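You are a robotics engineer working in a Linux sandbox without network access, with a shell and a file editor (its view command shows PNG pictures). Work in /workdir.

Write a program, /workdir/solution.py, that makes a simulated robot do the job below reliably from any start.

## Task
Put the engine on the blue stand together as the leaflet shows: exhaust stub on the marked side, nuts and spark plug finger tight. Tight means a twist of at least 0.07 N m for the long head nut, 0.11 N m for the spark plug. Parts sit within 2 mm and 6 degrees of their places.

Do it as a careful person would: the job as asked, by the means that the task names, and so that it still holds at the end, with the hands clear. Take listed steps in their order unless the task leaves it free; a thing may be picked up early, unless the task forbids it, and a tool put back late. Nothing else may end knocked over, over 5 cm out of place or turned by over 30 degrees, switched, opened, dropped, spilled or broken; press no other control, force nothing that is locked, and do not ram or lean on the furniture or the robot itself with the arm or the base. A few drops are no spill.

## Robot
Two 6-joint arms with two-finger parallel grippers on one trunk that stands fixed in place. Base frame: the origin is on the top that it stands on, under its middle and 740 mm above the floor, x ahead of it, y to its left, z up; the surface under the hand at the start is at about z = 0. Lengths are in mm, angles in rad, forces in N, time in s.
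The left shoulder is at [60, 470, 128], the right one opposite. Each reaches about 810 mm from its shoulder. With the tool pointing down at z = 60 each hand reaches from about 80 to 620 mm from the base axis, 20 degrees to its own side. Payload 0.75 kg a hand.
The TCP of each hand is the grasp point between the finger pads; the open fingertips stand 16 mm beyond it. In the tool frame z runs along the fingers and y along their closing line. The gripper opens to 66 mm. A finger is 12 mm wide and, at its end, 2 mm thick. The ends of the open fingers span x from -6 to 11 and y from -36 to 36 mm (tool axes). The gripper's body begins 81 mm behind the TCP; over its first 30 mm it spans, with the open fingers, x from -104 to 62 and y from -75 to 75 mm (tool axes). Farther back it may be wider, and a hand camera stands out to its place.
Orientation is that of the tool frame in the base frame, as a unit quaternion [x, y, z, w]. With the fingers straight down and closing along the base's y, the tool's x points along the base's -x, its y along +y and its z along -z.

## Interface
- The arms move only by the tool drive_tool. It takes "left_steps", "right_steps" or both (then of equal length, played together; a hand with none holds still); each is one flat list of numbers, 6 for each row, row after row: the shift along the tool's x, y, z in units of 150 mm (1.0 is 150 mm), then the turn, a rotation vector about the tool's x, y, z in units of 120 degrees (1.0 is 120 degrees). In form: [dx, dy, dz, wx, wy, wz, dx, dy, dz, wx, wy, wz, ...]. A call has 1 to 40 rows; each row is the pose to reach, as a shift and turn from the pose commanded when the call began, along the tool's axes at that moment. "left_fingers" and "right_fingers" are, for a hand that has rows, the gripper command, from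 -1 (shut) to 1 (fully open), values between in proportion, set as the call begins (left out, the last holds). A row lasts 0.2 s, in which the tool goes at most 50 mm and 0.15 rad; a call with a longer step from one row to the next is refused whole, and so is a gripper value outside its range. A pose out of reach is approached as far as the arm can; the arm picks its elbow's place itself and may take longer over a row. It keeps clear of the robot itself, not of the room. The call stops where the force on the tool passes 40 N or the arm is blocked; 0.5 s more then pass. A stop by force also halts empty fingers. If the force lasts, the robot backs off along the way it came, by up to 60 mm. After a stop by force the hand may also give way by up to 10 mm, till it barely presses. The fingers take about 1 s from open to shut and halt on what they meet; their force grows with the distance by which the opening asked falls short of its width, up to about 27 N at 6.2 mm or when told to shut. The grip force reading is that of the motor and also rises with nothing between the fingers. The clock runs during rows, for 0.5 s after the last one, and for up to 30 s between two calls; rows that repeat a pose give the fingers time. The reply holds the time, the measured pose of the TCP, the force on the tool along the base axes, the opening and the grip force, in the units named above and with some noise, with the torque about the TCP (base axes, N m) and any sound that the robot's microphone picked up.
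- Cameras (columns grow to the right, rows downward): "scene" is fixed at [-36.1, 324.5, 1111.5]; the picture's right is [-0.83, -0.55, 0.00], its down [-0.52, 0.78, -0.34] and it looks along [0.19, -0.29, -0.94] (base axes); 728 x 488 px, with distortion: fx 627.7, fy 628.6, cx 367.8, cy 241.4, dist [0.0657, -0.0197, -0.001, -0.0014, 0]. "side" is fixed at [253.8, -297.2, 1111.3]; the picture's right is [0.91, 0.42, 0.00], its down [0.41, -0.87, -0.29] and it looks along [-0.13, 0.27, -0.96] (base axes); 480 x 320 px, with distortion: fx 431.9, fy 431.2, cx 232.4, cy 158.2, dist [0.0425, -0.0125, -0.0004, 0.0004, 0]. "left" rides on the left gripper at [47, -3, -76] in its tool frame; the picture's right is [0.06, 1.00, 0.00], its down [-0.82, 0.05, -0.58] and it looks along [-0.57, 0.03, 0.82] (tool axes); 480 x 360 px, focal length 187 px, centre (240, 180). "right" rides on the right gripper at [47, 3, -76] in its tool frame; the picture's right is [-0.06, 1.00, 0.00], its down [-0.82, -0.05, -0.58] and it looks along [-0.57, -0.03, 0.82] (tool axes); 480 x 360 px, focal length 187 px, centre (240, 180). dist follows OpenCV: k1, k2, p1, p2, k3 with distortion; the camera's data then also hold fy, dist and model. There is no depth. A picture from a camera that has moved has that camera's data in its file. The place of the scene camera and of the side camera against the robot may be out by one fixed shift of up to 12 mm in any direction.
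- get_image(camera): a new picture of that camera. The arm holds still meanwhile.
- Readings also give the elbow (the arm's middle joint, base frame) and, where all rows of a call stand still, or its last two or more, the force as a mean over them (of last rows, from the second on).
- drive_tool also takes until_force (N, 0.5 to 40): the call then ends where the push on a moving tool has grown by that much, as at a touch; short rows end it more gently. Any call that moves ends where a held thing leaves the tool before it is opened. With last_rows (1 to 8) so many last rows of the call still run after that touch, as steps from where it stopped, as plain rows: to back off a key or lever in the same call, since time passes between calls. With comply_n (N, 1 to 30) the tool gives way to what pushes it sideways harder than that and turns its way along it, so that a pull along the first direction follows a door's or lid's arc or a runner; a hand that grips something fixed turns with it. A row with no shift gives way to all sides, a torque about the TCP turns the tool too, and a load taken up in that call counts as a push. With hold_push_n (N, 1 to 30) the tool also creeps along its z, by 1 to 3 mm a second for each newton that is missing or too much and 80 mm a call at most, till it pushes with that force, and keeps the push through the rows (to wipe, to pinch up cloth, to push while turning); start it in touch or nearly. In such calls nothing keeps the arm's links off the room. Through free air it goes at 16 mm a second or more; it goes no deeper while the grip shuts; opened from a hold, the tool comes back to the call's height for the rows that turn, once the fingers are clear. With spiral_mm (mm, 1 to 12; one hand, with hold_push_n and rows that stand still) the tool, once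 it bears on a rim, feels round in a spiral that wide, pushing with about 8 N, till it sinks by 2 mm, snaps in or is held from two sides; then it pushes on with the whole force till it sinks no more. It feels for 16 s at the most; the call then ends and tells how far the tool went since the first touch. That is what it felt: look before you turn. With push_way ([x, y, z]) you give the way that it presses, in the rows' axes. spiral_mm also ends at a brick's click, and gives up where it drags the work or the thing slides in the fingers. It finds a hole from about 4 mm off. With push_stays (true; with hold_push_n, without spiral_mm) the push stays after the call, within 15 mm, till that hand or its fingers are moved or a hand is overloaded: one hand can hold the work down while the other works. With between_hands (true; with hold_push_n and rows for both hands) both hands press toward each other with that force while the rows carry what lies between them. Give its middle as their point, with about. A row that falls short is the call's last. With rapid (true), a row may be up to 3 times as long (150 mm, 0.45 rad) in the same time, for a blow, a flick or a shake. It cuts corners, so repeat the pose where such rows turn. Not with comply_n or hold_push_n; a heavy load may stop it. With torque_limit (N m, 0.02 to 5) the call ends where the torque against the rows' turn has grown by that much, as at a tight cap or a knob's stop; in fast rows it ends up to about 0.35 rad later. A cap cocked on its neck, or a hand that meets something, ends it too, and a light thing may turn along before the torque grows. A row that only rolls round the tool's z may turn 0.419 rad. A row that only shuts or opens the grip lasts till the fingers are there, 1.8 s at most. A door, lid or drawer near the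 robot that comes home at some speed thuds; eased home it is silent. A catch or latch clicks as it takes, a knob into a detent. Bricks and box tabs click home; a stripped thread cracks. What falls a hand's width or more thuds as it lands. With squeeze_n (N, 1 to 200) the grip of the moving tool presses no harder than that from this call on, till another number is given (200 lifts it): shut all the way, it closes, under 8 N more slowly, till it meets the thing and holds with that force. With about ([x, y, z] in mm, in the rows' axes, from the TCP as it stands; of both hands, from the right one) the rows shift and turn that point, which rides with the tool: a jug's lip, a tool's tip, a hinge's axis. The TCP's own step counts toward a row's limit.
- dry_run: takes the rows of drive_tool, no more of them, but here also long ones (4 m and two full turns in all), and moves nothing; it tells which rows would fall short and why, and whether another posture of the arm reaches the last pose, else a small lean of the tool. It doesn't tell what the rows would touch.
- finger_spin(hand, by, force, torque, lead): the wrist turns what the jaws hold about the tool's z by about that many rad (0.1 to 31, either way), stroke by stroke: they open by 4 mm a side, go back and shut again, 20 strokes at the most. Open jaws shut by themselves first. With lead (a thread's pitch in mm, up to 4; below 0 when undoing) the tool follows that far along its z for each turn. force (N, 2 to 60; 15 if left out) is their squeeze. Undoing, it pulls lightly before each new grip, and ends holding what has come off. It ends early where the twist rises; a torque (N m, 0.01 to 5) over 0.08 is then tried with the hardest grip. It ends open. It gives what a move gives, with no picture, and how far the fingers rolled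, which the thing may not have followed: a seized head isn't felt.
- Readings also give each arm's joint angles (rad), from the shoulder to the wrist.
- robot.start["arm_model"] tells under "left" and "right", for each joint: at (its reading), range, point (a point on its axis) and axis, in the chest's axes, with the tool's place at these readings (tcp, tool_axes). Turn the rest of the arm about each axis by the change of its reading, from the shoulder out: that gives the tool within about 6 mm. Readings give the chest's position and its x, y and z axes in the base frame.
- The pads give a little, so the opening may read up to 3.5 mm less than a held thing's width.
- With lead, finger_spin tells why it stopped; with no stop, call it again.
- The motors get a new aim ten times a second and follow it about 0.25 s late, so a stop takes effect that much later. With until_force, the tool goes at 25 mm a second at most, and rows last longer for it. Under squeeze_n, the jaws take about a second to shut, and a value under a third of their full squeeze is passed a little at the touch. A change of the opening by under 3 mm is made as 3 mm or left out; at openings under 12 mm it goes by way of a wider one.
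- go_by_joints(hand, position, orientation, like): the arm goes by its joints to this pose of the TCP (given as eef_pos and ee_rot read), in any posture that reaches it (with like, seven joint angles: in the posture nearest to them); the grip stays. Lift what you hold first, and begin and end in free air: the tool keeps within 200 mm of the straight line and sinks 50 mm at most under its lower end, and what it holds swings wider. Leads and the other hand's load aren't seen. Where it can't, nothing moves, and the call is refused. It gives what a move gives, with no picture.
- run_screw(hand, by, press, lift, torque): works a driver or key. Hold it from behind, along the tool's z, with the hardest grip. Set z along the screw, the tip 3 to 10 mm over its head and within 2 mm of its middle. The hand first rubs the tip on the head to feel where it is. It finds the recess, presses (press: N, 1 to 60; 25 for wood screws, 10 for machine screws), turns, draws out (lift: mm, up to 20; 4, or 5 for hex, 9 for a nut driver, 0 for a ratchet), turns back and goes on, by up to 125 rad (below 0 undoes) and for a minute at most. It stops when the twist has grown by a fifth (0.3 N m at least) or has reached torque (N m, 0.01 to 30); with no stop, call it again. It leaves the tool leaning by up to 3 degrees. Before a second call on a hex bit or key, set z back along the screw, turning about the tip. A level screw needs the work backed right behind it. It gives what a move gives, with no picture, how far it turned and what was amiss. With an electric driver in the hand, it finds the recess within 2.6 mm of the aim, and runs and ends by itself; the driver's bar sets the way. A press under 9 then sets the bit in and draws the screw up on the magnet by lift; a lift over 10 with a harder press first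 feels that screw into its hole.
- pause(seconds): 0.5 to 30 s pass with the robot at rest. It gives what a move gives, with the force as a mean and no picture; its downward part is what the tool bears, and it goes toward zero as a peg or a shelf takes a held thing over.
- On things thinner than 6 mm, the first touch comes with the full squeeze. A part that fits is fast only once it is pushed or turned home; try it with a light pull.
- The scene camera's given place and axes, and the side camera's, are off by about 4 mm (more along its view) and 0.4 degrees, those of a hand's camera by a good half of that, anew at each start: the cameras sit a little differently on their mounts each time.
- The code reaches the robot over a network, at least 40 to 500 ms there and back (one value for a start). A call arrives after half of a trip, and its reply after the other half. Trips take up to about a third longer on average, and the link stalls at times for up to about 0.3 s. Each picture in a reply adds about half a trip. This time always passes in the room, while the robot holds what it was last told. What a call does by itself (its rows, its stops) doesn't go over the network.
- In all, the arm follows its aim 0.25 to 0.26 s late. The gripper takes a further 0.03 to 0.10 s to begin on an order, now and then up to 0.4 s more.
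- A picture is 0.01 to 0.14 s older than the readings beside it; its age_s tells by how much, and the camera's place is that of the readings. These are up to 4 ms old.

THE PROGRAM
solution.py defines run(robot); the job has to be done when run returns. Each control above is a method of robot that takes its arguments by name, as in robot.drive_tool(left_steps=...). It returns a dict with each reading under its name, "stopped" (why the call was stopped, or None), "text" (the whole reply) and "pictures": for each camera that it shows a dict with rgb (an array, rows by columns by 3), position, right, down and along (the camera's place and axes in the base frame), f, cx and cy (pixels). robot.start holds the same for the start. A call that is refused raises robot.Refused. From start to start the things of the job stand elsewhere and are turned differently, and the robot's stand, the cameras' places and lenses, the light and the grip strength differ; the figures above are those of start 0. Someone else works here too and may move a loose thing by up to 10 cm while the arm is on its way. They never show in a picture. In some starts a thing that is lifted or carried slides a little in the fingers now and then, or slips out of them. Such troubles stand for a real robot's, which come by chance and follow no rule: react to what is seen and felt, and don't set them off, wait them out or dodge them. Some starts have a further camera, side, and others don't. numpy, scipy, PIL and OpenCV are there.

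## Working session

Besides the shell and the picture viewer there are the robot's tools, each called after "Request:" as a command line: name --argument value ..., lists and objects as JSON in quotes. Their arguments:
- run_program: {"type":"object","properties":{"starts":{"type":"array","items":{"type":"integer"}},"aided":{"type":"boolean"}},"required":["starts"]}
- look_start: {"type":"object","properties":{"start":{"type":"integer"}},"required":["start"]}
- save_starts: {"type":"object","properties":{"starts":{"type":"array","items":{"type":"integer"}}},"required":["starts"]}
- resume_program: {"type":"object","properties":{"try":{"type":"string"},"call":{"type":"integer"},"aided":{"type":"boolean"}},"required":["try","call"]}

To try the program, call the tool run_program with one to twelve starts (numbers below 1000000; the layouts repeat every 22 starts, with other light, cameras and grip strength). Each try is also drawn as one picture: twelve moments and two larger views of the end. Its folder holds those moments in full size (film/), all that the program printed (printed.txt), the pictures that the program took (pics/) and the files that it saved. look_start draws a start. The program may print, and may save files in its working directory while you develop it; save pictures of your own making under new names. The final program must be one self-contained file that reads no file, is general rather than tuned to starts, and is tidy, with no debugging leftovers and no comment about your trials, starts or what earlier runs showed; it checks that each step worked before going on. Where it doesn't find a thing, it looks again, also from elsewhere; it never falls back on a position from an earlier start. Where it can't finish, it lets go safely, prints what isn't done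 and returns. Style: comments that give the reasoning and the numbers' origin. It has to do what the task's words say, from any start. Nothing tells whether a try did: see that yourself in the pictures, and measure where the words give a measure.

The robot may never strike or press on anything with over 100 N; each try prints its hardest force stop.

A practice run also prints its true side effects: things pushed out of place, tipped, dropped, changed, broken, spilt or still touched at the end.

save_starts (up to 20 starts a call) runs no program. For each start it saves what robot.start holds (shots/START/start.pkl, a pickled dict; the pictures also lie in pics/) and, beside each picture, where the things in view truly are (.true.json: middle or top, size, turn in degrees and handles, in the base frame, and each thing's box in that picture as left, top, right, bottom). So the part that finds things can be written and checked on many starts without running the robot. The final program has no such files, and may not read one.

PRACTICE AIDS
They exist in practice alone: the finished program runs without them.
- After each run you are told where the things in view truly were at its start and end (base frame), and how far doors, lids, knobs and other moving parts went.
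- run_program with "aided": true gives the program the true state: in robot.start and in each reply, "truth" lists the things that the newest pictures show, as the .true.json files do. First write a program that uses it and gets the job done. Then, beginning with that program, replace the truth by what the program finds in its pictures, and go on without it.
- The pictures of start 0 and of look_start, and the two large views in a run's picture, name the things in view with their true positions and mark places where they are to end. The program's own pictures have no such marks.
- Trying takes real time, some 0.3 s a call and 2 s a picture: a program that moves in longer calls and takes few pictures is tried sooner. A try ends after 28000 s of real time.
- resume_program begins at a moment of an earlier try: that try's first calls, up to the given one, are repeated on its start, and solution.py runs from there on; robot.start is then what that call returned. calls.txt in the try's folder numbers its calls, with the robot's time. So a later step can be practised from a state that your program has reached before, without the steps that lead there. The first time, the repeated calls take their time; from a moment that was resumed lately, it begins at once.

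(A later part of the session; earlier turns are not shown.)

```bash
cd /workdir; cat dev/log.sh; for s in 220 221 222 236; do echo == $s; grep -n -E "Could not|reckon|inspect|blot|chaos|CHAOS" runs/038_start$s/log.txt | cut -c1-170 | head -50; done
```

```text
#!/bin/bash
# log.sh RUN/START from to : log lines between two calls, without landmark looks (ALL=1 keeps them)
r=${1%/*}; s=${1#*/}; f=$(printf "/workdir/runs/%03d_start%s/log.txt" $((10#$r)) $s); [ -f $f ] || f=${f/log.txt/printed.txt}
awk -v a=$2 -v b=$3 '{ if (match($0,/^ +#[0-9]+/)) { n=substr($0,RSTART,RLENGTH); gsub(/[ #]/,"",n); c=n+0 } if (c>=a && c<=b) print }' $f | { [ -n "$ALL" ] && cat || grep -v "see . \(crankcase\|cylinder 0.00\|head 0.[5-9]\|board+ 0.[5-9]\|rest+* 0.[5-9]\|leaflet\)"; } | grep -v '^ *\(File\|~\|\^\|raise\|return\|action\)' | sed 's/  */ /g; s/\[ /[/g; s/ \]/]/g; s/; the commanded pose is now the measured one//' | { [ -n "$DQ" ] && cat || sed 's/ dq \[[^]]*\]//'; } | cut -c1-${W:-150}
== 220
67:== chaos drop washer 3 ('washer', 0.1) [ 150.99 -180.8    92.52]
70:Could not put on a washer: the washer is not where it was.
89:   blot washer 3 right camera [108.51 134.52  12.24]
95:   inspect washer 3 [108.51 134.52  12.24] 0 False False
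96:== inspected washer 3 False [108.51 134.52  12.24] ([90.0, -153.0, 22.0], 'tilt', 0, 'yaw', -70.0, 'z', [21.0, 23.0], 'back', 0) call 54
102:   blot washer 3 right camera [ 157.69 -170.33   11.7 ]
109:   reckon agreed 0.90 edges 0.89
110:   inspect washer 3 [ 157.69 -170.33   11.7 ] 3 True (array([ 157.99, -169.24,   13.14]), 0.0)
112:== inspected washer 3 True [ 157.55 -169.59   12.84] lean 0 truth ([163.0, -169.0, 13.0], 'tilt', 180, 'yaw', 17.0, 'z', [12.0, 14.0], 'back', 0) call 67
156:Could not put on a washer: the washer is not where it was.
177:   blot washer 3 side camera [ 103.68 -195.17   18.57]
188:   reckon agreed 0.74 edges 0.41
189:   inspect washer 3 [ 103.68 -195.17   18.57] 3 True (array([ 103.18, -200.28,   15.43]), 0.0)
191:== inspected washer 3 True [ 103.06 -200.97   12.67] lean 0 truth ([90.0, -153.0, 22.0], 'tilt', 0, 'yaw', -70.0, 'z', [21.0, 23.0], 'back', 0) call 115
207:Could not put on a washer: the fingers shut to 10.4 mm, which is not the washer.
262:Could not put on a washer: the washer is not where it was.
283:   blot washer 4 side camera [ 119.92 -244.25   19.46]
288:   inspect washer 4 [ 119.92 -244.25   19.46] 0 False False
289:== inspected washer 4 False [ 119.92 -244.25   19.46] ([141.0, -295.0, 22.0], 'tilt', 0, 'yaw', -70.0, 'z', [21.0, 23.0], 'back', 0) call 169
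292:   blot washer 4 right camera [449.58  -8.5    0.  ]
297:   inspect washer 4 [449.58  -8.5    0.  ] 0 False False
298:== inspected washer 4 False [449.58  -8.5    0.  ] ([90.0, -154.0, 22.0], 'tilt', 0, 'yaw', -70.0, 'z', [21.0, 23.0], 'back', 0) call 178
302:   blot washer 4 left camera [252.59 356.01   0.  ]
307:   inspect washer 4 [252.59 356.01   0.  ] 0 False False
308:== inspected washer 4 False [252.59 356.01   0.  ] ([90.0, -154.0, 22.0], 'tilt', 0, 'yaw', -70.0, 'z', [21.0, 23.0], 'back', 0) call 187
309:   blot washer 4 left camera [255.84 377.46   0.  ]
320:   reckon agreed 0.71 edges 0.39
321:   inspect washer 4 [255.84 377.46   0.  ] 1 True (array([250.67, 368.07,   1.21]), 0.0)
323:== inspected washer 4 True [247.79 367.86   5.26] lean 0 truth ([90.0, -154.0, 22.0], 'tilt', 0, 'yaw', -70.0, 'z', [21.0, 23.0], 'back', 0) call 198
367:Could not put on a washer: the fingers did not get round the washer.
421:Could not put on a washer: the fingers did not get round the washer.
433:== chaos gives up washer 4 call 267
467:== chaos drop nut 8 ('nut', 0.5) [ 296.24 -222.62  155.08]
471:Could not put on a nut: the nut is not where it was.
482:   blot nut 8 scene camera [ 388.24 -186.68    0.  ]
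491:   reckon agreed 0.97 edges 0.71
492:   inspect nut 8 [ 388.24 -186.68    0.  ] 3 True (array([ 384.16, -181.98,    6.66]), 90.0)
494:== inspected nut 8 True [ 385.57 -180.38    5.93] lean 90 truth ([390.0, -179.0, 6.0], 'tilt', 90, 'yaw', 8.0, 'z', [0.0, 11.0], 'back', 0) call 301
556:== chaos drop plug 10 ('plug', 0.3) [ 139.13 -181.86   98.67]
559:Could not put on a plug: the plug is not where it was.
570:   blot plug 10 scene camera [ -31.   -113.41    0.  ]
575:   inspect plug 10 [ -31.   -113.41    0.  ] 0 False False
576:== inspected plug 10 False [ -31.   -113.41    0.  ] ([139.0, -221.0, 22.0], 'tilt', 90, 'yaw', 32.0, 'z', [12.0, 33.0], 'back', 0) call 356
577:   blot plug 10 side camera [ 130.53 -257.53   11.24]
584:   reckon agreed 0.95 edges 0.69
585:   inspect plug 10 [ 130.53 -257.53   11.24] 3 True (array([ 134.07, -224.23,   23.82]), 88.1169685658647)
587:== inspected plug 10 True [ 133.27 -223.54   23.67] lean 91 truth ([139.0, -221.0, 22.0], 'tilt', 90, 'yaw', 32.0, 'z', [12.0, 33.0], 'back', 0) call 362
626:Could not put on a plug: the plug is not where it was.
643:   blot plug 10 scene camera [ -31.08 -113.44    0.  ]
648:   inspect plug 10 [ -31.08 -113.44    0.  ] 0 False False
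== 221
68:== chaos drop washer 4 ('washer', 0.4) [ 215.06 -172.76  194.15]
72:Could not put on a washer: the washer is not where it was.
83:   blot washer 4 scene camera [ 216.54 -171.31    0.  ]
90:   reckon agreed 0.87 edges 0.91
91:   inspect washer 4 [ 216.54 -171.31    0.  ] 3 True (array([ 216.38, -172.4 ,    1.02]), 0.0)
93:== inspected washer 4 True [ 216.24 -172.12    0.95] lean 0 truth ([221.0, -174.0, 1.0], 'tilt', 180, 'yaw', -28.0, 'z', [0.0, 2.0], 'back', 0) call 46
136:Could not put on a washer: the washer is not where it was.
157:   blot washer 4 scene camera [ -6.36 125.28   5.28]
160:   inspect washer 4 [ -6.36 125.28   5.28] 0 False False
161:== inspected washer 4 False [ -6.36 125.28   5.28] ([43.0, -152.0, 22.0], 'tilt', 0, 'yaw', -71.0, 'z', [21.0, 23.0], 'back', 0) call 87
162:   blot washer 4 scene camera [ 12.49 119.45   5.85]
163:   blot washer 4 scene camera [  68.94 -250.1    14.48]
169:   inspect washer 4 [  68.94 -250.1    14.48] 0 False False
170:== inspected washer 4 False [  68.94 -250.1    14.48] ([92.0, -293.0, 22.0], 'tilt', 0, 'yaw', -71.0, 'z', [21.0, 23.0], 'back', 0) call 94
171:   blot washer 4 side camera [ 79.13 308.28   9.32]
177:   inspect washer 4 [ 79.13 308.28   9.32] 0 False False
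178:== inspected washer 4 False [ 79.13 308.28   9.32] ([43.0, -152.0, 22.0], 'tilt', 0, 'yaw', -71.0, 'z', [21.0, 23.0], 'back', 0) call 100
183:   blot washer 4 left camera [ 89.75 173.83   0.  ]
188:   inspect washer 4 [ 89.75 173.83   0.  ] 0 False False
189:== inspected washer 4 False [ 89.75 173.83   0.  ] ([43.0, -152.0, 22.0], 'tilt', 0, 'yaw', -71.0, 'z', [21.0, 23.0], 'back', 0) call 109
190:   blot washer 4 left camera [-14.36  51.24   0.  ]
193:   reckon agreed 0.90 edges 0.18
194:   inspect washer 4 [-14.36  51.24   0.  ] 1 False (array([-35.83,  35.37,   0.9 ]), 0.0)
195:== inspected washer 4 False [-14.36  51.24   0.  ] ([43.0, -152.0, 22.0], 'tilt', 0, 'yaw', -71.0, 'z', [21.0, 23.0], 'back', 0) call 111
201:   blot washer 4 right camera [ -5.7  -51.88   0.  ]
204:   inspect washer 4 [ -5.7  -51.88   0.  ] 0 False False
205:== inspected washer 4 False [ -5.7  -51.88   0.  ] ([43.0, -152.0, 22.0], 'tilt', 0, 'yaw', -71.0, 'z', [21.0, 23.0], 'back', 0) call 120
208:   blot washer 4 right camera [  74.68 -244.65   16.24]
209:   blot washer 4 right camera [ 151.47 -302.79    0.  ]
214:   inspect washer 4 [ 151.47 -302.79    0.  ] 0 False False
215:== inspected washer 4 False [ 151.47 -302.79    0.  ] ([92.0, -293.0, 22.0], 'tilt', 0, 'yaw', -71.0, 'z', [21.0, 23.0], 'back', 0) call 126
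216:   blot washer 4 right camera [  46.83 -292.     14.76]
221:   inspect washer 4 [  46.83 -292.     14.76] 0 False False
222:== inspected washer 4 False [  46.83 -292.     14.76] ([92.0, -293.0, 22.0], 'tilt', 0, 'yaw', -71.0, 'z', [21.0, 23.0], 'back', 0) call 131
228:   blot washer 4 left camera [ 72.99 143.14  12.36]
233:   inspect washer 4 [ 72.99 143.14  12.36] 0 False False
234:== inspected washer 4 False [ 72.99 143.14  12.36] ([43.0, -152.0, 22.0], 'tilt', 0, 'yaw', -71.0, 'z', [21.0, 23.0], 'back', 0) call 142
237:   blot washer 4 left camera [ 74.44 115.75   0.  ]
242:   inspect washer 4 [ 74.44 115.75   0.  ] 0 False False
243:== inspected washer 4 False [ 74.44 115.75   0.  ] ([43.0, -152.0, 22.0], 'tilt', 0, 'yaw', -71.0, 'z', [21.0, 23.0], 'back', 0) call 148
244:   blot washer 4 left camera [-42.92  32.07   0.  ]
247:   reckon agreed 0.82 edges 0.17
248:   inspect washer 4 [-42.92  32.07   0.  ] 1 False (array([-35.98,  34.93,   1.  ]), 0.0)
249:== inspected washer 4 False [-42.92  32.07   0.  ] ([43.0, -152.0, 22.0], 'tilt', 0, 'yaw', -71.0, 'z', [21.0, 23.0], 'back', 0) call 150
250:   blot washer 4 left camera [ 161.   -248.64    2.62]
256:   inspect washer 4 [ 161.   -248.64    2.62] 0 False False
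257:== inspected washer 4 False [ 161.   -248.64    2.62] ([92.0, -293.0, 22.0], 'tilt', 0, 'yaw', -71.0, 'z', [21.0, 23.0], 'back', 0) call 156
268:Could not find the washer: the washer is not where it was.
277:== chaos gives up washer 4 call 165
298:== chaos drop nut 7 ('nut', 0.15) [ 151.65 -163.     87.1 ]
== 222
69:== chaos drop washer 2 ('washer', 0.7) [287.57 -39.22 197.8 ]
73:Could not put on a washer: the washer is not where it was.
84:   blot washer 2 scene camera [ 159.59 -332.86    0.  ]
89:   inspect washer 2 [ 159.59 -332.86    0.  ] 0 False False
90:== inspected washer 2 False [ 159.59 -332.86    0.  ] ([94.0, -276.0, 22.0], 'tilt', 0, 'yaw', -114.0, 'z', [21.0, 23.0], 'back', 0) call 42
91:   blot washer 2 scene camera [ 154.89 -141.28   12.5 ]
102:   reckon agreed 0.73 edges 0.39
103:   inspect washer 2 [ 154.89 -141.28   12.5 ] 2 True (array([ 157.06, -137.05,   11.74]), 0.0)
105:== inspected washer 2 True [ 157.06 -137.05   12.41] lean 0 truth ([134.0, -185.0, 22.0], 'tilt', 0, 'yaw', -114.0, 'z', [21.0, 23.0], 'back', 0) call 53
121:Could not put on a washer: the fingers shut to 10.4 mm, which is not the washer.
147:Could not put on a washer: the fingers shut to 10.4 mm, which is not the washer.
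211:Could not put on a washer: the washer is not where it was.
232:   blot washer 3 scene camera [ 134.   -187.09   11.95]
243:   reckon agreed 0.77 edges 0.45
244:   inspect washer 3 [ 134.   -187.09   11.95] 1 True (array([ 135.35, -182.31,   14.85]), 0.0)
246:== inspected washer 3 True [ 136.04 -182.47   12.23] lean 0 truth ([112.0, -231.0, 22.0], 'tilt', 0, 'yaw', -113.0, 'z', [21.0, 23.0], 'back', 0) call 128
262:Could not put on a washer: the fingers shut to 10.4 mm, which is not the washer.
288:Could not put on a washer: the fingers shut to 10.4 mm, which is not the washer.
300:== chaos gives up None call 153
== 236
66:== chaos drop washer 2 ('washer', 0.25) [ 284.05 -230.29  128.76]
69:Could not put on a washer: the washer is not where it was.
80:   blot washer 2 scene camera [ 218.56 -206.11   11.8 ]
91:   reckon agreed 0.80 edges 0.57
92:   inspect washer 2 [ 218.56 -206.11   11.8 ] 1 True (array([ 217.83, -200.97,   15.16]), 0.0)
94:== inspected washer 2 True [ 217.94 -200.6    12.7 ] lean 0 truth ([229.0, -251.0, 22.0], 'tilt', 0, 'yaw', -77.0, 'z', [21.0, 23.0], 'back', 0) call 52
110:Could not put on a washer: the fingers shut to 10.5 mm, which is not the washer.
136:Could not put on a washer: the fingers shut to 10.5 mm, which is not the washer.
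162:Could not put on a washer: the fingers shut to 10.5 mm, which is not the washer.
188:Could not put on a washer: the fingers shut to 10.4 mm, which is not the washer.
214:Could not put on a washer: the fingers shut to 10.5 mm, which is not the washer.
226:== chaos gives up None call 112
```

```bash
cd /workdir; cat dev/chaos.py; cat dev/c4.py; cat dev/mk.py
```

```text
# ---- self-made drops, to practise the recovery
import re
START = int(re.search(r'start(\d+)', os.getcwd()).group(1))
CAP = 3600
DROPS = list(PLAN.get(START, []))
SKIP = START in PLAN
WORD = {'dowel': 'dowel sleeve', 'head': 'cylinder head', 'washer': 'head washer', 'nut': 'long head nut', 'plug': 'spark plug'}

def truth_of(name, near):
    for back, e in enumerate(TAP[0].log[::-1][:12]):
        ts = [t for t in e[3].get('truth') or [] if t['name'] == WORD.get(kind(name), kind(name))]
        if ts:
            t = min(ts, key=lambda t: math.dist(t['centre'][:2], near[:2]))
            return t['centre'], 'tilt', t['tilt'], 'yaw', t['yaw'], 'z', t.get('foot_top_z'), 'back', back

def believed(world, name):
    T = world.where(name)
    m = apply(T, body(kind(name))[1])
    return m, 'lean %.0f' % lean(T), 'truth', truth_of(name, m)

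_carry = Fitting.carry
def carry(self):
    todo = next((d for d in DROPS if d[0] == self.part), None)
    if todo and not self.stray:
        DROPS.remove(todo)
        self.rise(); self.watch(.4, 2)
        rows = self.hand.room().route(self.arm.q, self.hand.reading(self.goal(self.plan.seat.hover)))
        k = max(1, int(round(todo[1] * len(rows))))
        self.arm.drive(rows[:k])
        if len(todo) > 2:
            self.hand.slide(shift(*todo[2]) @ self.hand.tool())
        print('== chaos drop', self.name, todo, self.world.where(self.name)[:3, 3])
        self.arm.fingers(self.arm.width + 9); self.arm.fingers(0)
        JOB[0].failures[self.name] = 2
        raise Trouble('chaos')
    return _carry(self)
Fitting.carry = carry
JOB = [None]

_find = Job.find
def find(self, name):
    near = self.lost.get(name, (0, 0))
    try:
        _find(self, name)
        print('== found', name, self.world.parent[name], *believed(self.world, name), 'call', TAP[0].calls)
    except Trouble:
        for h in self.hands.values():
            h.go_home()
        TAP[0].get_image(camera='scene')
        print('== not found', name, truth_of(name, near), 'call', TAP[0].calls)
        raise
Job.find = find

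_inspect = Scout.inspect
def inspect(self, name, spot):
    r = _inspect(self, name, spot)
    print('== inspected', name, r, *(believed(self.world, name) if r else (spot, truth_of(name, spot))), 'call', TAP[0].calls)
    return r
Scout.inspect = inspect

_take = Fitting.take
def take(self):
    _take(self)
    print('== taken', self.name, 'pinch', self.pinch, *believed(self.world, self.name), 'call', TAP[0].calls)
Fitting.take = take

_lay = Fitting.lay_down
def lay_down(self):
    self.hand.snap()
    print('== risen', self.name, self.arm.width, *believed(self.world, self.name), 'call', TAP[0].calls)
    self.hand.go(self.goal(self.plan.seat.hover))
    self.hand.snap()
    print('== hovering', self.name, self.arm.width, *believed(self.world, self.name), 'call', TAP[0].calls)
    _lay(self)
Fitting.lay_down = lay_down

if SKIP:
    def screw(self, seat):
        self.tight.add(seat)
    Job.screw = screw

_work = Job.work
def work(self):
    JOB[0] = self
    if SKIP:
        last = max([i for i, step in enumerate(STEPS) if any(d[0] == step[0].kind for d in PLAN[START])], default=8)
        for i, step in enumerate(STEPS):
            for seat in step[i <= last and any(d[0] == step[0].kind for d in PLAN[START]):]:
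                self.fitted.setdefault(seat, 'phantom')
    for _ in range(6):
        _work(self)
        task = next(self.tasks(), None)
        if task is None:
            return
        what = task[2]
        part = what.kind if isinstance(what, Seat) else kind(what) if isinstance(what, str) else None
        if part not in GRIPS or part in STANDING:
            return
        seat = next(s for s in SEATS if s.kind == part and s not in self.fitted)
        name = what if isinstance(what, str) else next((n for n in self.world.things() if kind(n) == part and is_stray(self.world, n)), None)
        print('== chaos gives up', name, 'call', TAP[0].calls)
        if name is None:
            return
        self.lost.pop(name, None); self.world.forget(name); self.fitted[seat] = name
        self.failures.clear()
Job.work = work
from show import *
import sys,types
run,name,lo,hi=sys.argv[1],sys.argv[2],int(sys.argv[3]),int(sys.argv[4]); P=np.array(eval(sys.argv[5]),float)
L=looks(run); good=[]
for rec in L:
    if lo<rec['call']<hi:
        W=world_of(rec); v=view_of(rec); c=rec['camera']; W.forget(name)
        S=types.SimpleNamespace(world=W)
        B=Scout.blots(S,name,c,v); u=v.project(apply(inv(W.where(c)),P[None]))[0]
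        print(rec['call'],c[:5],'uv',u.round(),' '.join('%s(%.0f,%.0f,%.0f|%.1f)'%('*'*int(b.passes(P)<10),*b.spot,b.area) for b in B))
        good+=[b for b in B if b.passes(P)<10]
for k in range(0,len(good),2):
    T,s=reckon_small(good[k:k+2]); print(T[:3,3].round(1),lean(T),s)
from dbg import *
import zlib,base64,time,io,contextlib
globals().update(load())
SEATS=[s for st in STEPS for s in st]
def job_at(path):
    b=open(path,'rb').read()
    try: m=pickle.loads(b)
    except Exception: m=pickle.loads(zlib.decompress(b))
    class R: start=dict(pickle.load(open('/workdir/shots/0/start.pkl','rb')),pictures=m['pictures'])
    job=Job(R); W=job.world; st=m['state']
    for k in('parent','value','slot','last_q'): setattr(W,k,dict(st[k]))
    W.cov=st['cov'].astype(float)
    for s,a in W.arms.items(): vars(a).update(st['arms'][s])
    own=m['own']; job.fitted={SEATS[k]:n for k,n in own['fitted'].items()}; job.homes={n:Seat(*h) for n,h in own.get('old',{}).items()}
    for s,h in job.hands.items(): h.home=m['homes'][s]
    return job
if __name__=='__main__':
    job=job_at(sys.argv[1]); W=job.world; name=sys.argv[2]; P=W.where(name)
    print('axes x',P[:3,0].round(2),'y',P[:3,1].round(2),'z',P[:3,2].round(2),'mid',apply(P,body(kind(name))[1]).round())
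    for n in ('leaflet','head','crankcase'): print(n,W.where(n)[:3,3].round(),round(heading(W.where(n))))
    seats=bench_seats(W,name)
    for hand in job.hands.values():
        for g in TURNS[name]:
            pl=Planner(hand,name,seats,g); c=collections.Counter(); ok=[]
            for hold in g.holds():
                T=P@hold
                if T[2,2]>.3: c['up']+=1; continue
                why='ok'
                for U,h in ((T,0),(T,15),(g.before(T),15),(g.before(T),40),(g.before(T),80)):
                    q=hand.reading(shift(0,0,h)@U)
                    if slack(q)<=0: why='reach%d'%h; break
                    if pl.room.at(q)<.9: why='room%d'%h; break
                c[why]+=1
                if why=='ok': ok.append(hold)
            print(hand.side,g.spot,dict(c),'onward',sum(1 for h in ok[:3] for _ in pl.onward(h)),flush=True)
```

```bash
cd /workdir; cat src/30_view.py; cat dev/show.py
```

```text
# ------------------------------------------------------------------ pictures

# Hues (see View.hues) as measured in pictures: the bench's, and from there those of the paints and metals.
# Board and rest differ from the bench by 0.06 at most.
WOOD = (.22, .19)
PAINTS = {'wood': (0, 0), 'grey': (-.21, -.17), 'brass': (-.05, .35), 'green': (-.6, .05), 'copper': (.24, .23), 'blue': (-.6, -.55)}


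def sample(image, uv):
    uv = uv.astype(np.float32)
    return cv2.remap(image, uv[..., 0], uv[..., 1], cv2.INTER_LINEAR, borderMode=cv2.BORDER_REPLICATE)


class View:
    """One picture, and the fitting of shapes to its edges."""

    def __init__(self, picture):
        self.rgb = picture['rgb']
        self.focal = np.array([picture['f'], picture.get('fy', picture['f'])], float)
        self.centre = np.array([picture['cx'], picture['cy']], float) - .5
        self.dist = np.array(picture.get('dist', np.zeros(5)), float)
        axes = np.array([picture[k] for k in ('right', 'down', 'along')], float).T
        self.place = pose(picture['position'], Rotation.from_matrix(axes).as_matrix())
        # Dividing by the picture's mean level makes the edge thresholds hold in any light.
        self.image = cv2.GaussianBlur(self.rgb.astype(np.float32), (0, 0), .6)
        self.image *= 100 / max(30., float(np.mean(self.image)))
        self.size, self.far = np.array(self.rgb.shape[1::-1]), {}

    def hues(self):
        """The logarithms of red over green and of green over blue, which shade doesn't change."""
        level = np.log(cv2.GaussianBlur(self.rgb.astype(np.float32), (0, 0), .8) + 8)
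        return level[..., 0] - level[..., 1], level[..., 1] - level[..., 2]

    def brass(self):
        """1 on brass and right beside it, 0 elsewhere. This measure reads 0.45 on nuts and dowels, 0.13 on the wood."""
        red, yellow = self.hues
        return cv2.dilate(np.clip((yellow - .5 * abs(red) - .13) / .11, 0, 1), np.ones((5, 5)))

    def paints(self):
        """For each paint, the pixels that are nearest to it in hue. The wood in the picture tells the colour cast."""
        hues = np.dstack(self.hues)
        wood = np.median(np.vstack([WOOD, hues[np.linalg.norm(hues - WOOD, axis=2) < .12]]), 0)
        nearest = np.linalg.norm(hues[:, :, None] - wood - list(PAINTS.values()), axis=3).argmin(2)
        paints, level = {paint: nearest == k for k, paint in enumerate(PAINTS)}, self.image.mean(2)
        # A thin black thing takes on the hue of what lies round it, but is far darker.
        return {**paints, 'black': paints['grey'] | (level < .5 * cv2.morphologyEx(level, cv2.MORPH_CLOSE, np.ones((9, 9))))}

    def unpainted(self, paint):
        """How many pixels each one lies from the nearest of that paint."""
        if paint not in self.far:
            self.far[paint] = cv2.distanceTransform((~self.paints[paint]).astype(np.uint8), cv2.DIST_L2, 3)
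        return self.far[paint]

    def shown(self, points, covers):
        """Which points (camera frame) the picture should show."""
        uv = self.project(points)
        return (points[:, 2] > 15) & (uv > 0).all(1) & (uv < self.size - 1).all(1) & ~hidden(points, covers, -.5)

    def rays(self, uv):
        """Through these pixels, each 1 mm deep."""
        lens = np.c_[np.vstack([np.diag(self.focal), (0, 0)]), (*self.centre, 1)]
        return np.c_[cv2.undistortPoints(np.array(uv, float)[:, None], lens, self.dist)[:, 0], np.ones(len(uv))]

    def project(self, points):
        xy = points[:, :2] / np.maximum(points[:, 2:], 1.)
        if self.dist.any():
            k1, k2, p1, p2, k3 = self.dist
            x, y = xy.T
            r2 = np.minimum(x * x + y * y, 1.5)
            k = 1 + r2 * (k1 + r2 * (k2 + r2 * k3))
            xy = np.c_[x * k + 2 * p1 * x * y + p2 * (r2 + 2 * x * x),
                       y * k + p1 * (r2 + 2 * y * y) + 2 * p2 * x * y]
        return xy * self.focal + self.centre

    def sight(self, shape, T, covers=(), border=3):
        """The edge points of a shape at T (camera frame) that should show."""
        e = shape.edges
        P = e[:, :3].copy()
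        rods = e[:, 6] != 0
        axis, r = e[rods, 3:6], e[rods, 6:7]
        aside = np.cross(axis, inv(T)[:3, 3] - P[rods])
        far = np.linalg.norm(aside, axis=1, keepdims=True)
        cos = np.minimum(abs(r) / far, 1.)
        P[rods] += (abs(r) * cos * np.cross(aside, axis) + r * np.sqrt(1 - cos ** 2) * aside) / far
        X = apply(T, P)
        uv = self.project(X)
        along = self.project(X + .05 * e[:, 3:6] @ T[:3, :3].T) - uv
        # An edge that runs toward the camera has no direction in the picture.
        length = np.linalg.norm(along, axis=1)
        true_length = length * X[:, 2] / (.05 * self.focal[0])
        keep = (X[:, 2] > 15) & (uv > border).all(1) & (uv < self.size - 1 - border).all(1) & (true_length > .15)
        # Covers are taken a little too large, but what lies right on one still shows.
        nearer = X[keep] * (1 - 2 / X[keep, 2:])
        keep[keep] = ~hidden(X[keep], shape.placed(T)) & ~hidden(nearer, covers, -.7)
        normal = np.c_[along[keep, 1], -along[keep, 0]] / length[keep, None]
        return P[keep], uv[keep], normal, e[keep, 7], e[keep, 8] * np.minimum(1., true_length[keep])

    def _strength(self, uv, normal, sign, offsets):
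        """How sharply the colour changes across each edge, at offsets along its normal."""
        line = uv[:, None] + normal[:, None] * np.r_[offsets[0] - .5, offsets, offsets[-1] + .5][None, :, None]
        side = (normal[:, ::-1] * [-1, 1])[:, None]
        profile = sum(sample(self.image, line + k * side) for k in (-1, 0, 1)) / 3
        step = profile[:, 2:] - profile[:, :-2]
        grey = step.mean(2)
        colour = np.linalg.norm(step - grey[..., None], axis=2)
        grey = np.where(grey * sign[:, None] < 0, 0, grey)
        return np.sqrt(grey ** 2 + 2 * colour ** 2)

    def match(self, uv, normal, sign, reach, brass):
        """Offset of the likeliest edge from each point, and how much it is worth (0 to 1)."""
        offsets = np.arange(-math.ceil(2 * reach) - 1, math.ceil(2 * reach) + 2) / 2
        g = self._strength(uv, normal, sign, offsets)
        mid = g[:, 1:-1]
        peak = (mid >= g[:, :-2]) & (mid > g[:, 2:])
        if brass:
            peak = peak * sample(self.brass, uv[:, None] + normal[:, None] * offsets[None, 1:-1, None])
        merit = peak * mid / (mid + 12) * np.exp(-(offsets[1:-1] / reach) ** 2)
        k, i = merit.argmax(1) + 1, np.arange(len(g))
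        a, b, c = g[i, k - 1], g[i, k], g[i, k + 1]
        offset = offsets[k] + .25 * np.clip((a - c) / np.minimum(a - 2 * b + c, -1e-6), -1, 1)
        return offset, peak[i, k - 1] * b ** 2 / (b ** 2 + 25)

    def refine(self, shape, T, prior, root, covers=(), reaches=(3, 3, 2, 2, 1.5, 1.5)):
        """Fit T to the edges, held near prior.

        root @ untwist(inv(prior) @ T) is the departure in standard deviations.
        Gives the pose, the share of edge points that were found, and the
        information matrix of a twist in the shape's frame.
        """
        share, info = 0., root.T @ root
        for reach in reaches:
            P, uv, normal, sign, weight = self.sight(shape, T, covers)
            if len(P) < 8:
                return T, 0., info
            offset, worth = self.match(uv, normal, sign, reach, shape.brass)
            J = np.stack([((self.project(apply(T @ twist(d), P)) - uv) * normal).sum(1) / 1e-4
                          for d in np.eye(6) * 1e-4], 1)
            away, step = root @ untwist(inv(prior) @ T), np.zeros(6)
            for _ in range(4):
                miss = offset - J @ step
                # 1 px for each point: neighbours err alike, so they don't average down fully.
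                w = weight * worth / (1 + (miss / (.3 * reach)) ** 2) ** 2
                info = J.T @ (w[:, None] * J) + root.T @ root
                step = np.linalg.solve(info, J.T @ (w * offset) - root.T @ away)
            T = T @ twist(step)
            share = float((weight * worth * np.exp(-(miss / .8) ** 2)).sum() / weight.sum())
        return T, share, info

    def slopes(self):
        """For 16 directions, a map (0 to 1) of edges that get brighter that way; then 8 for either way."""
        gx, gy = (cv2.Sobel(self.image, cv2.CV_32F, *d, scale=.125) for d in ((1, 0), (0, 1)))
        mx, my = gx.mean(2), gy.mean(2)
        cx, cy = gx - mx[..., None], gy - my[..., None]
        total = mx ** 2 + my ** 2 + 2 * (cx ** 2 + cy ** 2).sum(2) + 1e-6
        maps = []
        for a in np.arange(16) * math.pi / 8:
            c, s = math.cos(a), math.sin(a)
            part = np.maximum(mx * c + my * s, 0) ** 2 + 2 * ((cx * c + cy * s) ** 2).sum(2)
            maps.append((part / total) ** 3 * part / (part + 40))
        maps += [np.maximum(maps[k], maps[k + 8]) for k in range(8)]
        # Taking off the local mean keeps busy places from matching everything.
        return [cv2.GaussianBlur(m, (0, 0), .8) - .7 * cv2.GaussianBlur(m, (0, 0), 5) for m in maps]

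    def rough(self):
        """The same view for a coarse search: each edge counts within 2 px of its place."""
        view = copy.copy(self)
        view.slopes = [cv2.dilate(layer, np.ones((5, 5))) for layer in self.slopes]
        return view

    def search(self, shape, T, reach, covers=(), most=350):
        """Slide the shape's outline up to reach px over the picture: best score and slide."""
        P, uv, normal, sign, weight = self.sight(shape, T, covers, border=-reach // 2)
        if len(P) < 8:
            return -1., np.zeros(2)
        pick = np.linspace(0, len(P) - 1, min(most, len(P))).astype(int)
        angle = np.round(np.arctan2(normal[:, 1], normal[:, 0]) * 8 / math.pi).astype(int)
        layer = np.where(sign == 0, 16 + angle % 8, (angle + 8 * (sign < 0)) % 16)
        n = 2 * reach + 1
        total = np.zeros((n, n), np.float32)
        for i in pick:
            u, v = np.round(uv[i]).astype(int) - reach
            window = np.s_[max(v, 0):max(v + n, 0), max(u, 0):max(u + n, 0)]
            patch = self.slopes[layer[i]][window] * (self.brass[window] if shape.brass else 1)
            total[max(-v, 0):max(-v, 0) + patch.shape[0], max(-u, 0):max(-u, 0) + patch.shape[1]] += weight[i] * patch
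        v, u = np.unravel_index(total.argmax(), total.shape)
        return float(total[v, u] / weight[pick].sum()), np.array([u - reach, v - reach])

    def find(self, shape, prior, cov, covers):
        """As refine(), but first searching as far as cov lets the shape stray in the picture."""
        root = np.linalg.cholesky(np.linalg.inv(cov)).T
        P, uv = self.sight(shape, prior, covers, border=-30)[:2]
        if len(P) < 8:
            return prior, 0., root.T @ root
        ways = np.linalg.inv(root)
        moves = np.stack([self.project(apply(prior @ twist(way * 1e-3), P)) - uv for way in ways.T], 2) / 1e-3
        stray = math.sqrt((moves ** 2).sum() / len(P) / 2)
        starts = [prior]
        if stray > 1.2:
            # search() covers slides; the three strongest other changes of the outline are tried in steps of 2 px.
            slide = np.linalg.pinv(moves.mean(0))
            warps = (moves - moves.mean(0)) @ (np.eye(6) - slide @ moves.mean(0))
            _, sizes, axes = np.linalg.svd(warps.reshape(-1, 6) / math.sqrt(len(P)), full_matrices=False)
            counts = np.minimum((4, 2, 1), np.round(2.2 * sizes[:3] / 2)).astype(int)
            tries = []
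            for amounts in itertools.product(*(np.arange(-n, n + 1) * 2.2 / (n + .5) for n in counts)):
                step = amounts @ axes[:3]
                score, by = self.search(shape, prior @ twist(ways @ step), int(min(60, 3 + 3 * stray)), covers)
                tries.append((score, step + slide @ by))
            for _, step in sorted(tries, key=lambda t: -t[0])[:4]:
                for _ in range(2):
                    step = step + slide @ self.search(shape, prior @ twist(ways @ step), 5, covers)[1]
                starts.append(prior @ twist(ways @ step))
        reaches = (4, 3, 3, 2, 2, 1.5, 1.5) if stray > 1.2 else (3, 2, 2, 1.5, 1.5)
        fits = [self.refine(shape, T, prior, root, covers, reaches) for T in starts]
        # A fit that lies many standard deviations off has to be that much clearer to count.
        fits = [(T, share - .003 * np.sum((root @ untwist(inv(prior) @ T)) ** 2), info) for T, share, info in fits]
        return max(fits, key=lambda fit: fit[1])

    def on_level(self, place, uv, z):
        """Where the ray through a pixel meets the level z, for the camera at place."""
        ray = place[:3, :3] @ np.r_[(uv - self.centre) / self.focal, 1]
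        return place[:3, 3] + ray * (z - place[2, 3]) / min(ray[2], -1e-3)

    def sweep(self, place, shape, z, yaws, area, covers):
        """The likeliest poses, best first, of a shape that stands on the level z within area (x, y ranges)."""
        back, middle, sparse = inv(place), shape.edges[:, :3].mean(0), shape.thinned(260)
        radius = np.linalg.norm(shape.edges[:, :2] - middle[:2], axis=1).mean()

        def slid(T, reach, covers=()):
            score, by = self.search(sparse, back @ T, reach, covers)
            uv = self.project(apply(back @ T, [middle]))[0]
            return score, pose(self.on_level(place, uv + by, z + middle[2]) - self.on_level(place, uv, z + middle[2])) @ T

        tries = []
        for uv in itertools.product(*(range(0, n + 30, 60) for n in self.size)):
            spot = self.on_level(place, np.array(uv), z + middle[2])
            if all(lo - 50 < v < hi + 50 for v, (lo, hi) in zip(spot, area)):
                # Neighbouring turns differ by about 4 px at the outline.
                step = np.clip(math.degrees(4 * apply(back, spot)[2] / self.focal[0] / radius), 3, 15)
                for yaw in np.arange(*yaws, step):
                    tries.append((*slid(upright(*spot[:2], z, yaw) @ shift(*-middle[:2]), 32), step))
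        found = []
        for _, T, step in sorted(tries, key=lambda t: -t[0])[:14]:
            turns = [T @ shift(*middle) @ turn('z', step * k / 4) @ shift(*-middle) for k in range(-2, 3)]
            T = back @ max((slid(t, 6) for t in turns), key=lambda t: t[0])[1]
            # The whole shape counts, so that a scrap of it in view can't pass for a find.
            T, share, _ = self.refine(shape, T, T, np.diag(1 / spread((10, 10, 3), (.3, .3, 5))), covers)
            seen = len(self.sight(shape, T, covers)[0]) / max(1, len(self.sight(shape, T, border=-10000)[0]))
            found.append((share * min(1., .3 + seen), place @ T))
        return sorted(found, key=lambda f: -f[0])
"""show.py run call call ... : overlays of the looks"""
from dbg import *
globals().update(load())
def world_of(rec,after=True):
    class R: start=pickle.load(open('/workdir/shots/0/start.pkl','rb'))
    W=World({s:Arm(R,s) for s in SIDES}); st=rec['before']
    for k in('parent','value','slot','last_q'): setattr(W,k,dict(st[k]))
    W.cov=st['cov'].astype(float)
    for s,a in W.arms.items(): vars(a).update(st['arms'][s])
    if after: W.value,W.parent=map(dict,rec['after'])
    return W
def view_of(rec):
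    return View(dict(rgb=cv2.imdecode(rec['png'],1) if 'png' in rec else rgb_of(rec),f=rec['focal'][0],fy=rec['focal'][1],cx=rec['centre'][0]+.5,cy=rec['centre'][1]+.5,dist=rec['dist'],position=[0,0,0],right=[1,0,0],down=[0,1,0],along=[0,0,1]))
def rgb_of(rec):
    cam=rec['camera'].split()[0]
    fs=sorted(glob.glob('%s/pics/*_%s.png'%(rec['dir'],cam)),key=lambda f:int(os.path.basename(f).split('_')[0]))
    for f in sorted(fs,key=lambda f:abs(int(os.path.basename(f).split('_')[0])-rec['call'])):
        if f not in SUMS: SUMS[f]=int(cv2.imread(f).sum())
        if SUMS[f]==rec['sum']: return cv2.imread(f)[:,:,::-1].copy()
    return np.full((360,480,3),100,np.uint8)
SUMS={}
def looks(run):
    d=glob.glob("/workdir/runs/%03d_*%s"%(int(str(run).split("/")[0]),"start"+run.split("/")[1] if "/" in str(run) else ""))[0]; f=open(d+'/looks.pkl','rb'); out=[]
    while True:
        try: r=pickle.load(f)
        except EOFError: return out
        if isinstance(r,list): return r
        r['dir']=d; out.append(r)
if __name__=='__main__':
    L=looks(sys.argv[1]); ims=[]; box=eval(os.environ.get('BOX','(140,40,340,240)')); size=int(os.environ.get('SZ',480)); raw=os.environ.get('RAW')
    for rec in L:
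        if len(sys.argv)==2 or str(rec['call']) in sys.argv[2:]:
            W=world_of(rec); v=view_of(rec); c=rec['camera']
            items=[(W.shape(n,o),inv(W.where(c))@W.where(n),W.covers(c,[n]+o)) for n,o,s in rec['seen'] if W.parent.get(n,1)]
            lab='%d '%rec['call']+' '.join('%s %.2f'%(n[:5],s) for n,o,s in rec['seen'][1:])
            if raw!='only': ims.append(overlay(v,items,box=box,size=size,label=lab))
            if raw: ims.append(overlay(v,[],box=box,size=size,label=lab))
    montage(ims,min(len(ims),1920//size))
```

```bash
cd /workdir; cat src/25_parts.py
```

```text
# ------------------------------------------------------------------ the parts
# All sizes were measured by fitting these outlines to close pictures of the parts.
# Every loose part has its origin in the middle of its underside.

STUDS = [(24, 24), (-24, -24), (-24, 24), (24, -24)]
DOWEL_STUDS = [(-24, 24), (24, -24)]      # the two with a counterbore (leaflet, step 2)
DECK = 119.                               # height of the crankcase's deck above the bench
STUD_TOP = 102.8                          # above the deck, like all heights on the engine
CYLINDER_HEIGHT, HEAD_HEIGHT = 78., 22.
SPIGOT = 11.                              # the cylinder's collar below its flange sinks into the crankcase
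STUB = shift(0, 0, 25) @ turn('x', 90)    # the exhaust stub's axis (z) in the cylinder


def crankcase_shape():
    """Origin in the middle of the deck; x points away from the marked side, y to the flywheel."""
    s = Shape(2.5)
    s.outline(36, 34, 8.2, 0)
    s.block(36, 34, 8.2, -40, 0)
    s.circle(0, 0, 0, 23.5, sign=-1)
    for x, y in STUDS:
        s.rod(x, y, 3.2, 1, 84.2)
        s.rod(x, y, 3.45, 84.2, STUD_TOP - 2, weight=2)
        s.circle(x, y, 84.2, 3.45)
        s.circle(x, y, STUD_TOP, 2.2)
        s.block(2.2, 2.2, 2.2, 84, STUD_TOP, x, y)
    for x, y in DOWEL_STUDS:
        s.circle(x, y, 0, 6.55, sign=-1)
    s.rod(0, 0, 20, 14.8, 50.5)
    s.circle(0, 0, 52.7, 18)
    s.circle(0, 0, 14.8, 20)
    s.block(18, 18, 18, 15, 52.7)
    s.outline(85, 75, 0, 5 - DECK, x=25, weight=.4)
    s.block(85, 75, 0, -DECK, 5 - DECK, x=25)
    s.block(50, 50, 50, -36, 52, place=shift(0, 0, -60) @ turn('x', 90))
    s.block(45, 45, 45, -70, -40, place=shift(0, 0, -60) @ turn('x', 90))
    s.block(45, 44, 8, -DECK, -35, x=58)
    return s


def trim_shape():
    """What looks like brass on the crankcase: the flywheel and the yellow mark."""
    s = Shape()
    s.block(45, 45, 45, -70, -40, place=shift(0, 0, -60) @ turn('x', 90))
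    s.block(1, 24, 0, -18, -6, x=-36)
    return s


def card_shape():
    """A gasket as one solid."""
    s = Shape()
    s.block(32, 32, 8, 0, 1)
    return s


def gasket_shape(bore, hole):
    s = Shape(2)
    s.outline(32, 32, 7.7, .5)
    s.circle(0, 0, .5, bore)
    for x, y in STUDS:
        s.circle(x, y, .5, hole)
    # It hides next to nothing, so it needs no solid, but it mustn't be carried into a stud.
    rim = s.edges[np.hypot(*s.edges[:, :2].T) > 31.9, :3][::2] * (1, 1, 0)
    rim = rim[np.maximum(abs(rim).max(1) - 31.9, np.hypot(*rim[:, :2].T) - 40.5) > 0]
    s.skin = np.linspace(rim, rim * bore / np.linalg.norm(rim, axis=1)[:, None], 3).reshape(-1, 3)
    return s


def cylinder_shape():
    s = Shape(2)
    top = CYLINDER_HEIGHT
    s.outline(35, 46, 14.5, top)
    s.circle(0, 0, top, 20, sign=-1)
    for x, y in STUDS:
        s.circle(x, y, top, 4.35, sign=-1, weight=2)
        s.circle(x, y, SPIGOT, 4.35, sign=1)
    s.circle(0, 0, 0, 20, sign=1)
    # The fins repeat every 7 mm and would match at the wrong level, so only the flange is drawn below.
    s.block(35, 46, 14.5, 33, top)
    s.outline(33, 33, 8, SPIGOT, weight=.5)
    s.block(33, 33, 8, SPIGOT, SPIGOT + 6)
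    s.block(28, 28, 8, SPIGOT, 33)
    s.block(22.2, 22.2, 22.2, 0, SPIGOT)
    s.block(9.5, 9.5, 9.5, 28, 56, place=STUB)
    return s


def tumbled_shape():
    """The cylinder with all that shows of it from the side or from below: seven fins, flange, spigot and stub."""
    s, stub = Shape(2).join(cylinder_shape()), Shape(1.5)
    s.edges = s.edges[s.edges[:, 2] == CYLINDER_HEIGHT]
    for z in range(33, 76, 7):
        s.outline(35, 46, 14.5, z, sign=1, weight=.3)
    for z in range(33, 69, 7):
        s.outline(35, 46, 14.5, z + 2.7, sign=-1, weight=.3)
    s.outline(33, 33, 8, SPIGOT)
    s.outline(33, 33, 8, SPIGOT + 6.5, weight=.5)
    for x, y in STUDS:
        s.circle(x, y, SPIGOT, 4.35, sign=1, weight=2)
    s.rod(0, 0, 22.2, 1.6, SPIGOT, solid=False)
    s.circle(0, 0, 1.6, 22.2)
    s.circle(0, 0, SPIGOT, 22.2, sign=1)
    stub.rod(0, 0, 10, 34, 56, solid=False)
    stub.circle(0, 0, 56, 10)
    stub.circle(0, 0, 56, 7.1, sign=-1, weight=2)
    return s.join(stub, shift(0, 0, -1.5) @ STUB)


def stub_shape():
    """The end of the exhaust stub, which stands out from under the cylinder's fins."""
    s = Shape(1.5)
    s.circle(0, 0, 56, 9.5)
    s.rod(0, 0, 9.5, 40, 56)
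    return s


def head_shape():
    s = Shape(2)
    top = HEAD_HEIGHT
    for x, y, hole, boss in [(0, 0, 6.95, 12.6)] + [(x, y, 3.95, 8.55) for x, y in STUDS]:
        s.circle(x, y, top, hole, sign=-1, weight=2)
        s.circle(x, y, top, boss, sign=1, weight=2)
        s.circle(x, y, 0, hole, sign=1, weight=2)
        s.block(boss, boss, boss, 8, top, x, y)
    for k in range(-4, 5):
        half = 35.4 if abs(k) == 4 else 44.8
        s.outline(1.03, half, 0, top - .7, x=8.3 * k, sign=1, weight=.4)
        s.block(1.03, half, 0, 8, top - .7, x=8.3 * k)
    s.outline(35, 46, 14.4, 8.25, weight=.5)
    s.block(35, 46, 14.4, 0, 8.25)
    return s


def add_hexagon(s, flats, z0, z1):
    """A hexagonal prism with two of its flats facing x."""
    a = np.radians(30 + 60 * np.arange(7))
    corners = np.c_[np.cos(a), np.sin(a)] * flats / math.sqrt(3)
    for p, q in zip(corners[:-1], corners[1:]):
        s.line((*p, z1), (*q, z1))
        s.line((*p, z0), (*q, z0))
        s.line((*p, z0), (*p, z1))
    s.hull([(*p, z) for p in corners[:6] for z in (z0, z1)])


def nut_shape():
    s = Shape(1.2, brass=True)
    add_hexagon(s, 11, 0, 19.5)
    s.circle(0, 0, 19.5, 3.4, sign=-1, weight=2)
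    return s


def dowel_shape():
    s = Shape(1.2, brass=True)
    s.rod(0, 0, 4.7, 0, 15)
    s.circle(0, 0, 0, 4.7)
    s.circle(0, 0, 15, 4.7)
    s.circle(0, 0, 15, 3.5, sign=-1)
    return s


def washer_shape():
    s = Shape(1.2)
    s.circle(0, 0, 2, 7.05)
    s.circle(0, 0, 2, 3.7)
    s.block(7, 7, 7, .3, 2)
    return s


def plug_shape():
    s = Shape(1.5)
    s.circle(0, 0, 2.6, 7)
    s.rod(0, 0, 7, 2.6, 11)
    s.block(9.3, 9.3, 9.3, 12.4, 20.7)
    add_hexagon(s, 20.6, 20.7, 31.3)
    s.circle(0, 0, 31.3, 8.7)
    s.block(6.5, 6.5, 6.5, 31.3, 36)
    s.rod(0, 0, 6.1, 36, 46)
    s.rod(0, 0, 5.5, 46, 59.5)
    s.circle(0, 0, 62.3, 2.4)
    s.rod(0, 0, 2.4, 62.3, 66)
    s.block(2.4, 2.4, 2.4, 66, 72.4)
    s.circle(0, 0, 72.4, 2, weight=2)
    return s


def board_shape():
    """The bare parts board with its washer posts and the plug's socket."""
    s = Shape(3)
    s.outline(102, 80, 0, 12, sign=1)
    s.block(102, 80, 0, 0, 12)
    for x in (-75, -25, 25, 75):
        s.rod(x, -5, 5.5, 12, 21)
    s.rod(60, -55, 13.9, 12, 28.4)
    s.circle(60, -55, 12, 13.9)
    s.circle(60, -55, 28.4, 13.9)
    return s


def rest_shape():
    s = Shape(4)
    s.outline(100, 42, 0, 12, sign=1, weight=.7)
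    s.block(100, 42, 0, 0, 12)
    for x, y in itertools.product((-52, 52), (-28, 28)):
        s.block(20, 3, 0, 12, 20.7, x, y)
    return s


def leaflet_shape():
    """A tent of card that faces its own -y."""
    s = Shape(8)
    face = [(-210, -96.5, 0), (210, -96.5, 0), (210, 0, 265), (-210, 0, 265)]
    for k, weight in enumerate((2, 1, .3, 1)):
        s.line(face[k], face[(k + 1) % 4], sign=1, weight=weight)
    s.hull(face + [(-210, 96.5, 0), (210, 96.5, 0)])
    return s


@functools.lru_cache(maxsize=None)
def gripper_shape(width):
    """In the tool frame. The fingers' edges were fitted to the hand cameras' pictures at many widths."""
    s = Shape(2.5)
    for side in (1, -1):
        def at(points):
            return [(x, side * (y + width / 2), z) for x, y, z in points]
        s.line(*at([(8.9, -.1, 16.1), (.3, -.1, 16)]), sign=-side)
        s.line(*at([(-1.5, 0, 14.4), (-22.6, 5.9, -43.6)]), sign=-side)
        s.line(*at([(8.7, 2.3, 16), (16.2, 18.2, -21)]), sign=side)
        waist = [(-14.4, 3.7, -21), (15.5, 3.7, -21), (16, 17.8, -21), (-14.4, 17.8, -21)]
        s.hull(at([(9.2, 0, 15.8), (-.9, 0, 15.8), (8.4, 1.9, 15.8), (-.9, 1.9, 15.8)] + waist))
        s.hull(at(waist + [(x, y, z) for x, z in ((27, -45), (-24, -50), (22, -81), (-22, -81)) for y in (6.5, 24)]))
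    s.block(24, 75, 0, -112, -81)                     # rail
    s.block(32, 32, 0, -230, -112)                    # motor and wrist
    s.hull([(x, y, z) for x, z in ((-24, -115), (-24, -150), (-103, -100), (-114, -126), (-75, -150)) for y in (-23, 23)])  # bracket
    return s


def camera_shape():
    """The hand camera's housing; apart from the gripper, since it mustn't hide its own view."""
    s = Shape()
    s.hull([(x, y, z) for x, z in ((40, -76), (62, -72), (62, -105), (24, -105), (24, -90)) for y in (-14, 14)])
    return s


@functools.lru_cache(maxsize=None)
def robot_shape():
    """The mast and the arms' feet, in the base frame."""
    s = Shape()
    s.block(48, 48, 48, 0, 60)
    s.block(24, 24, 24, 60, 560)
    for y in (470, -470):
        s.block(105, 105, 70, 0, 25, 60, y)
        s.block(55, 55, 40, 25, 175, 60, y)
    return s


SHAPES = {'crankcase': crankcase_shape(), 'board': board_shape(), 'rest': rest_shape(), 'leaflet': leaflet_shape(),
          'dowel': dowel_shape(), 'base gasket': gasket_shape(24.1, 5.45), 'cylinder': cylinder_shape(),
          'head gasket': gasket_shape(20.5, 4.2), 'head': head_shape(), 'washer': washer_shape(),
          'nut': nut_shape(), 'plug': plug_shape(), 'stub': stub_shape()}
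TUMBLED = {'cylinder': tumbled_shape(), 'head': SHAPES['head']}

# Where the small parts wait on the board and the gaskets on their rest.
ON_BOARD = ([('dowel', upright(x, -55, 12)) for x in (-75, -25)]
            + [('washer', upright(x, -5, 21.2)) for x in (-75, -25, 25, 75)]
            + [('nut', upright(x, 45, 12)) for x in (-75, -25, 25, 75)]
            + [('plug', upright(60, -55, 16))])
ON_REST = [('base gasket', upright(-52, 0, 21)), ('head gasket', upright(52, 0, 21))]

PAINT = {'dowel': 'brass', 'nut': 'brass', 'base gasket': 'green', 'head gasket': 'copper',
         'cylinder': 'grey', 'head': 'grey', 'washer': 'black', 'plug': 'grey'}
# The ways in which each part can come to rest on a level, upright first; gaskets and washers only lie flat.
LYING, FLIPPED = turn('y', 90), turn('y', 180)
RESTING = {'dowel': [np.eye(4), LYING], 'nut': [np.eye(4), LYING], 'plug': [LYING @ turn('z', 30)],
           'cylinder': [np.eye(4), LYING, turn('y', -90), turn('x', -90), turn('x', 90), FLIPPED],
           'head': [np.eye(4), LYING, turn('x', 90), FLIPPED]}


@functools.lru_cache(maxsize=None)
def body(part):
    """Points all through a part, their middle, and the part's radius."""
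    shape = SHAPES[part]
    points, low, high = shape.skin, shape.skin.min(0), shape.skin.max(0)
    if shape.solids:
        grid = np.array(list(itertools.product(*np.linspace(low, high, 10).T)))
        points = np.array([point for point in grid if distance([point], stacked(shape.solids)) < .4])
    return points, (low + high) / 2, float(np.linalg.norm(high - low) / 2)
```

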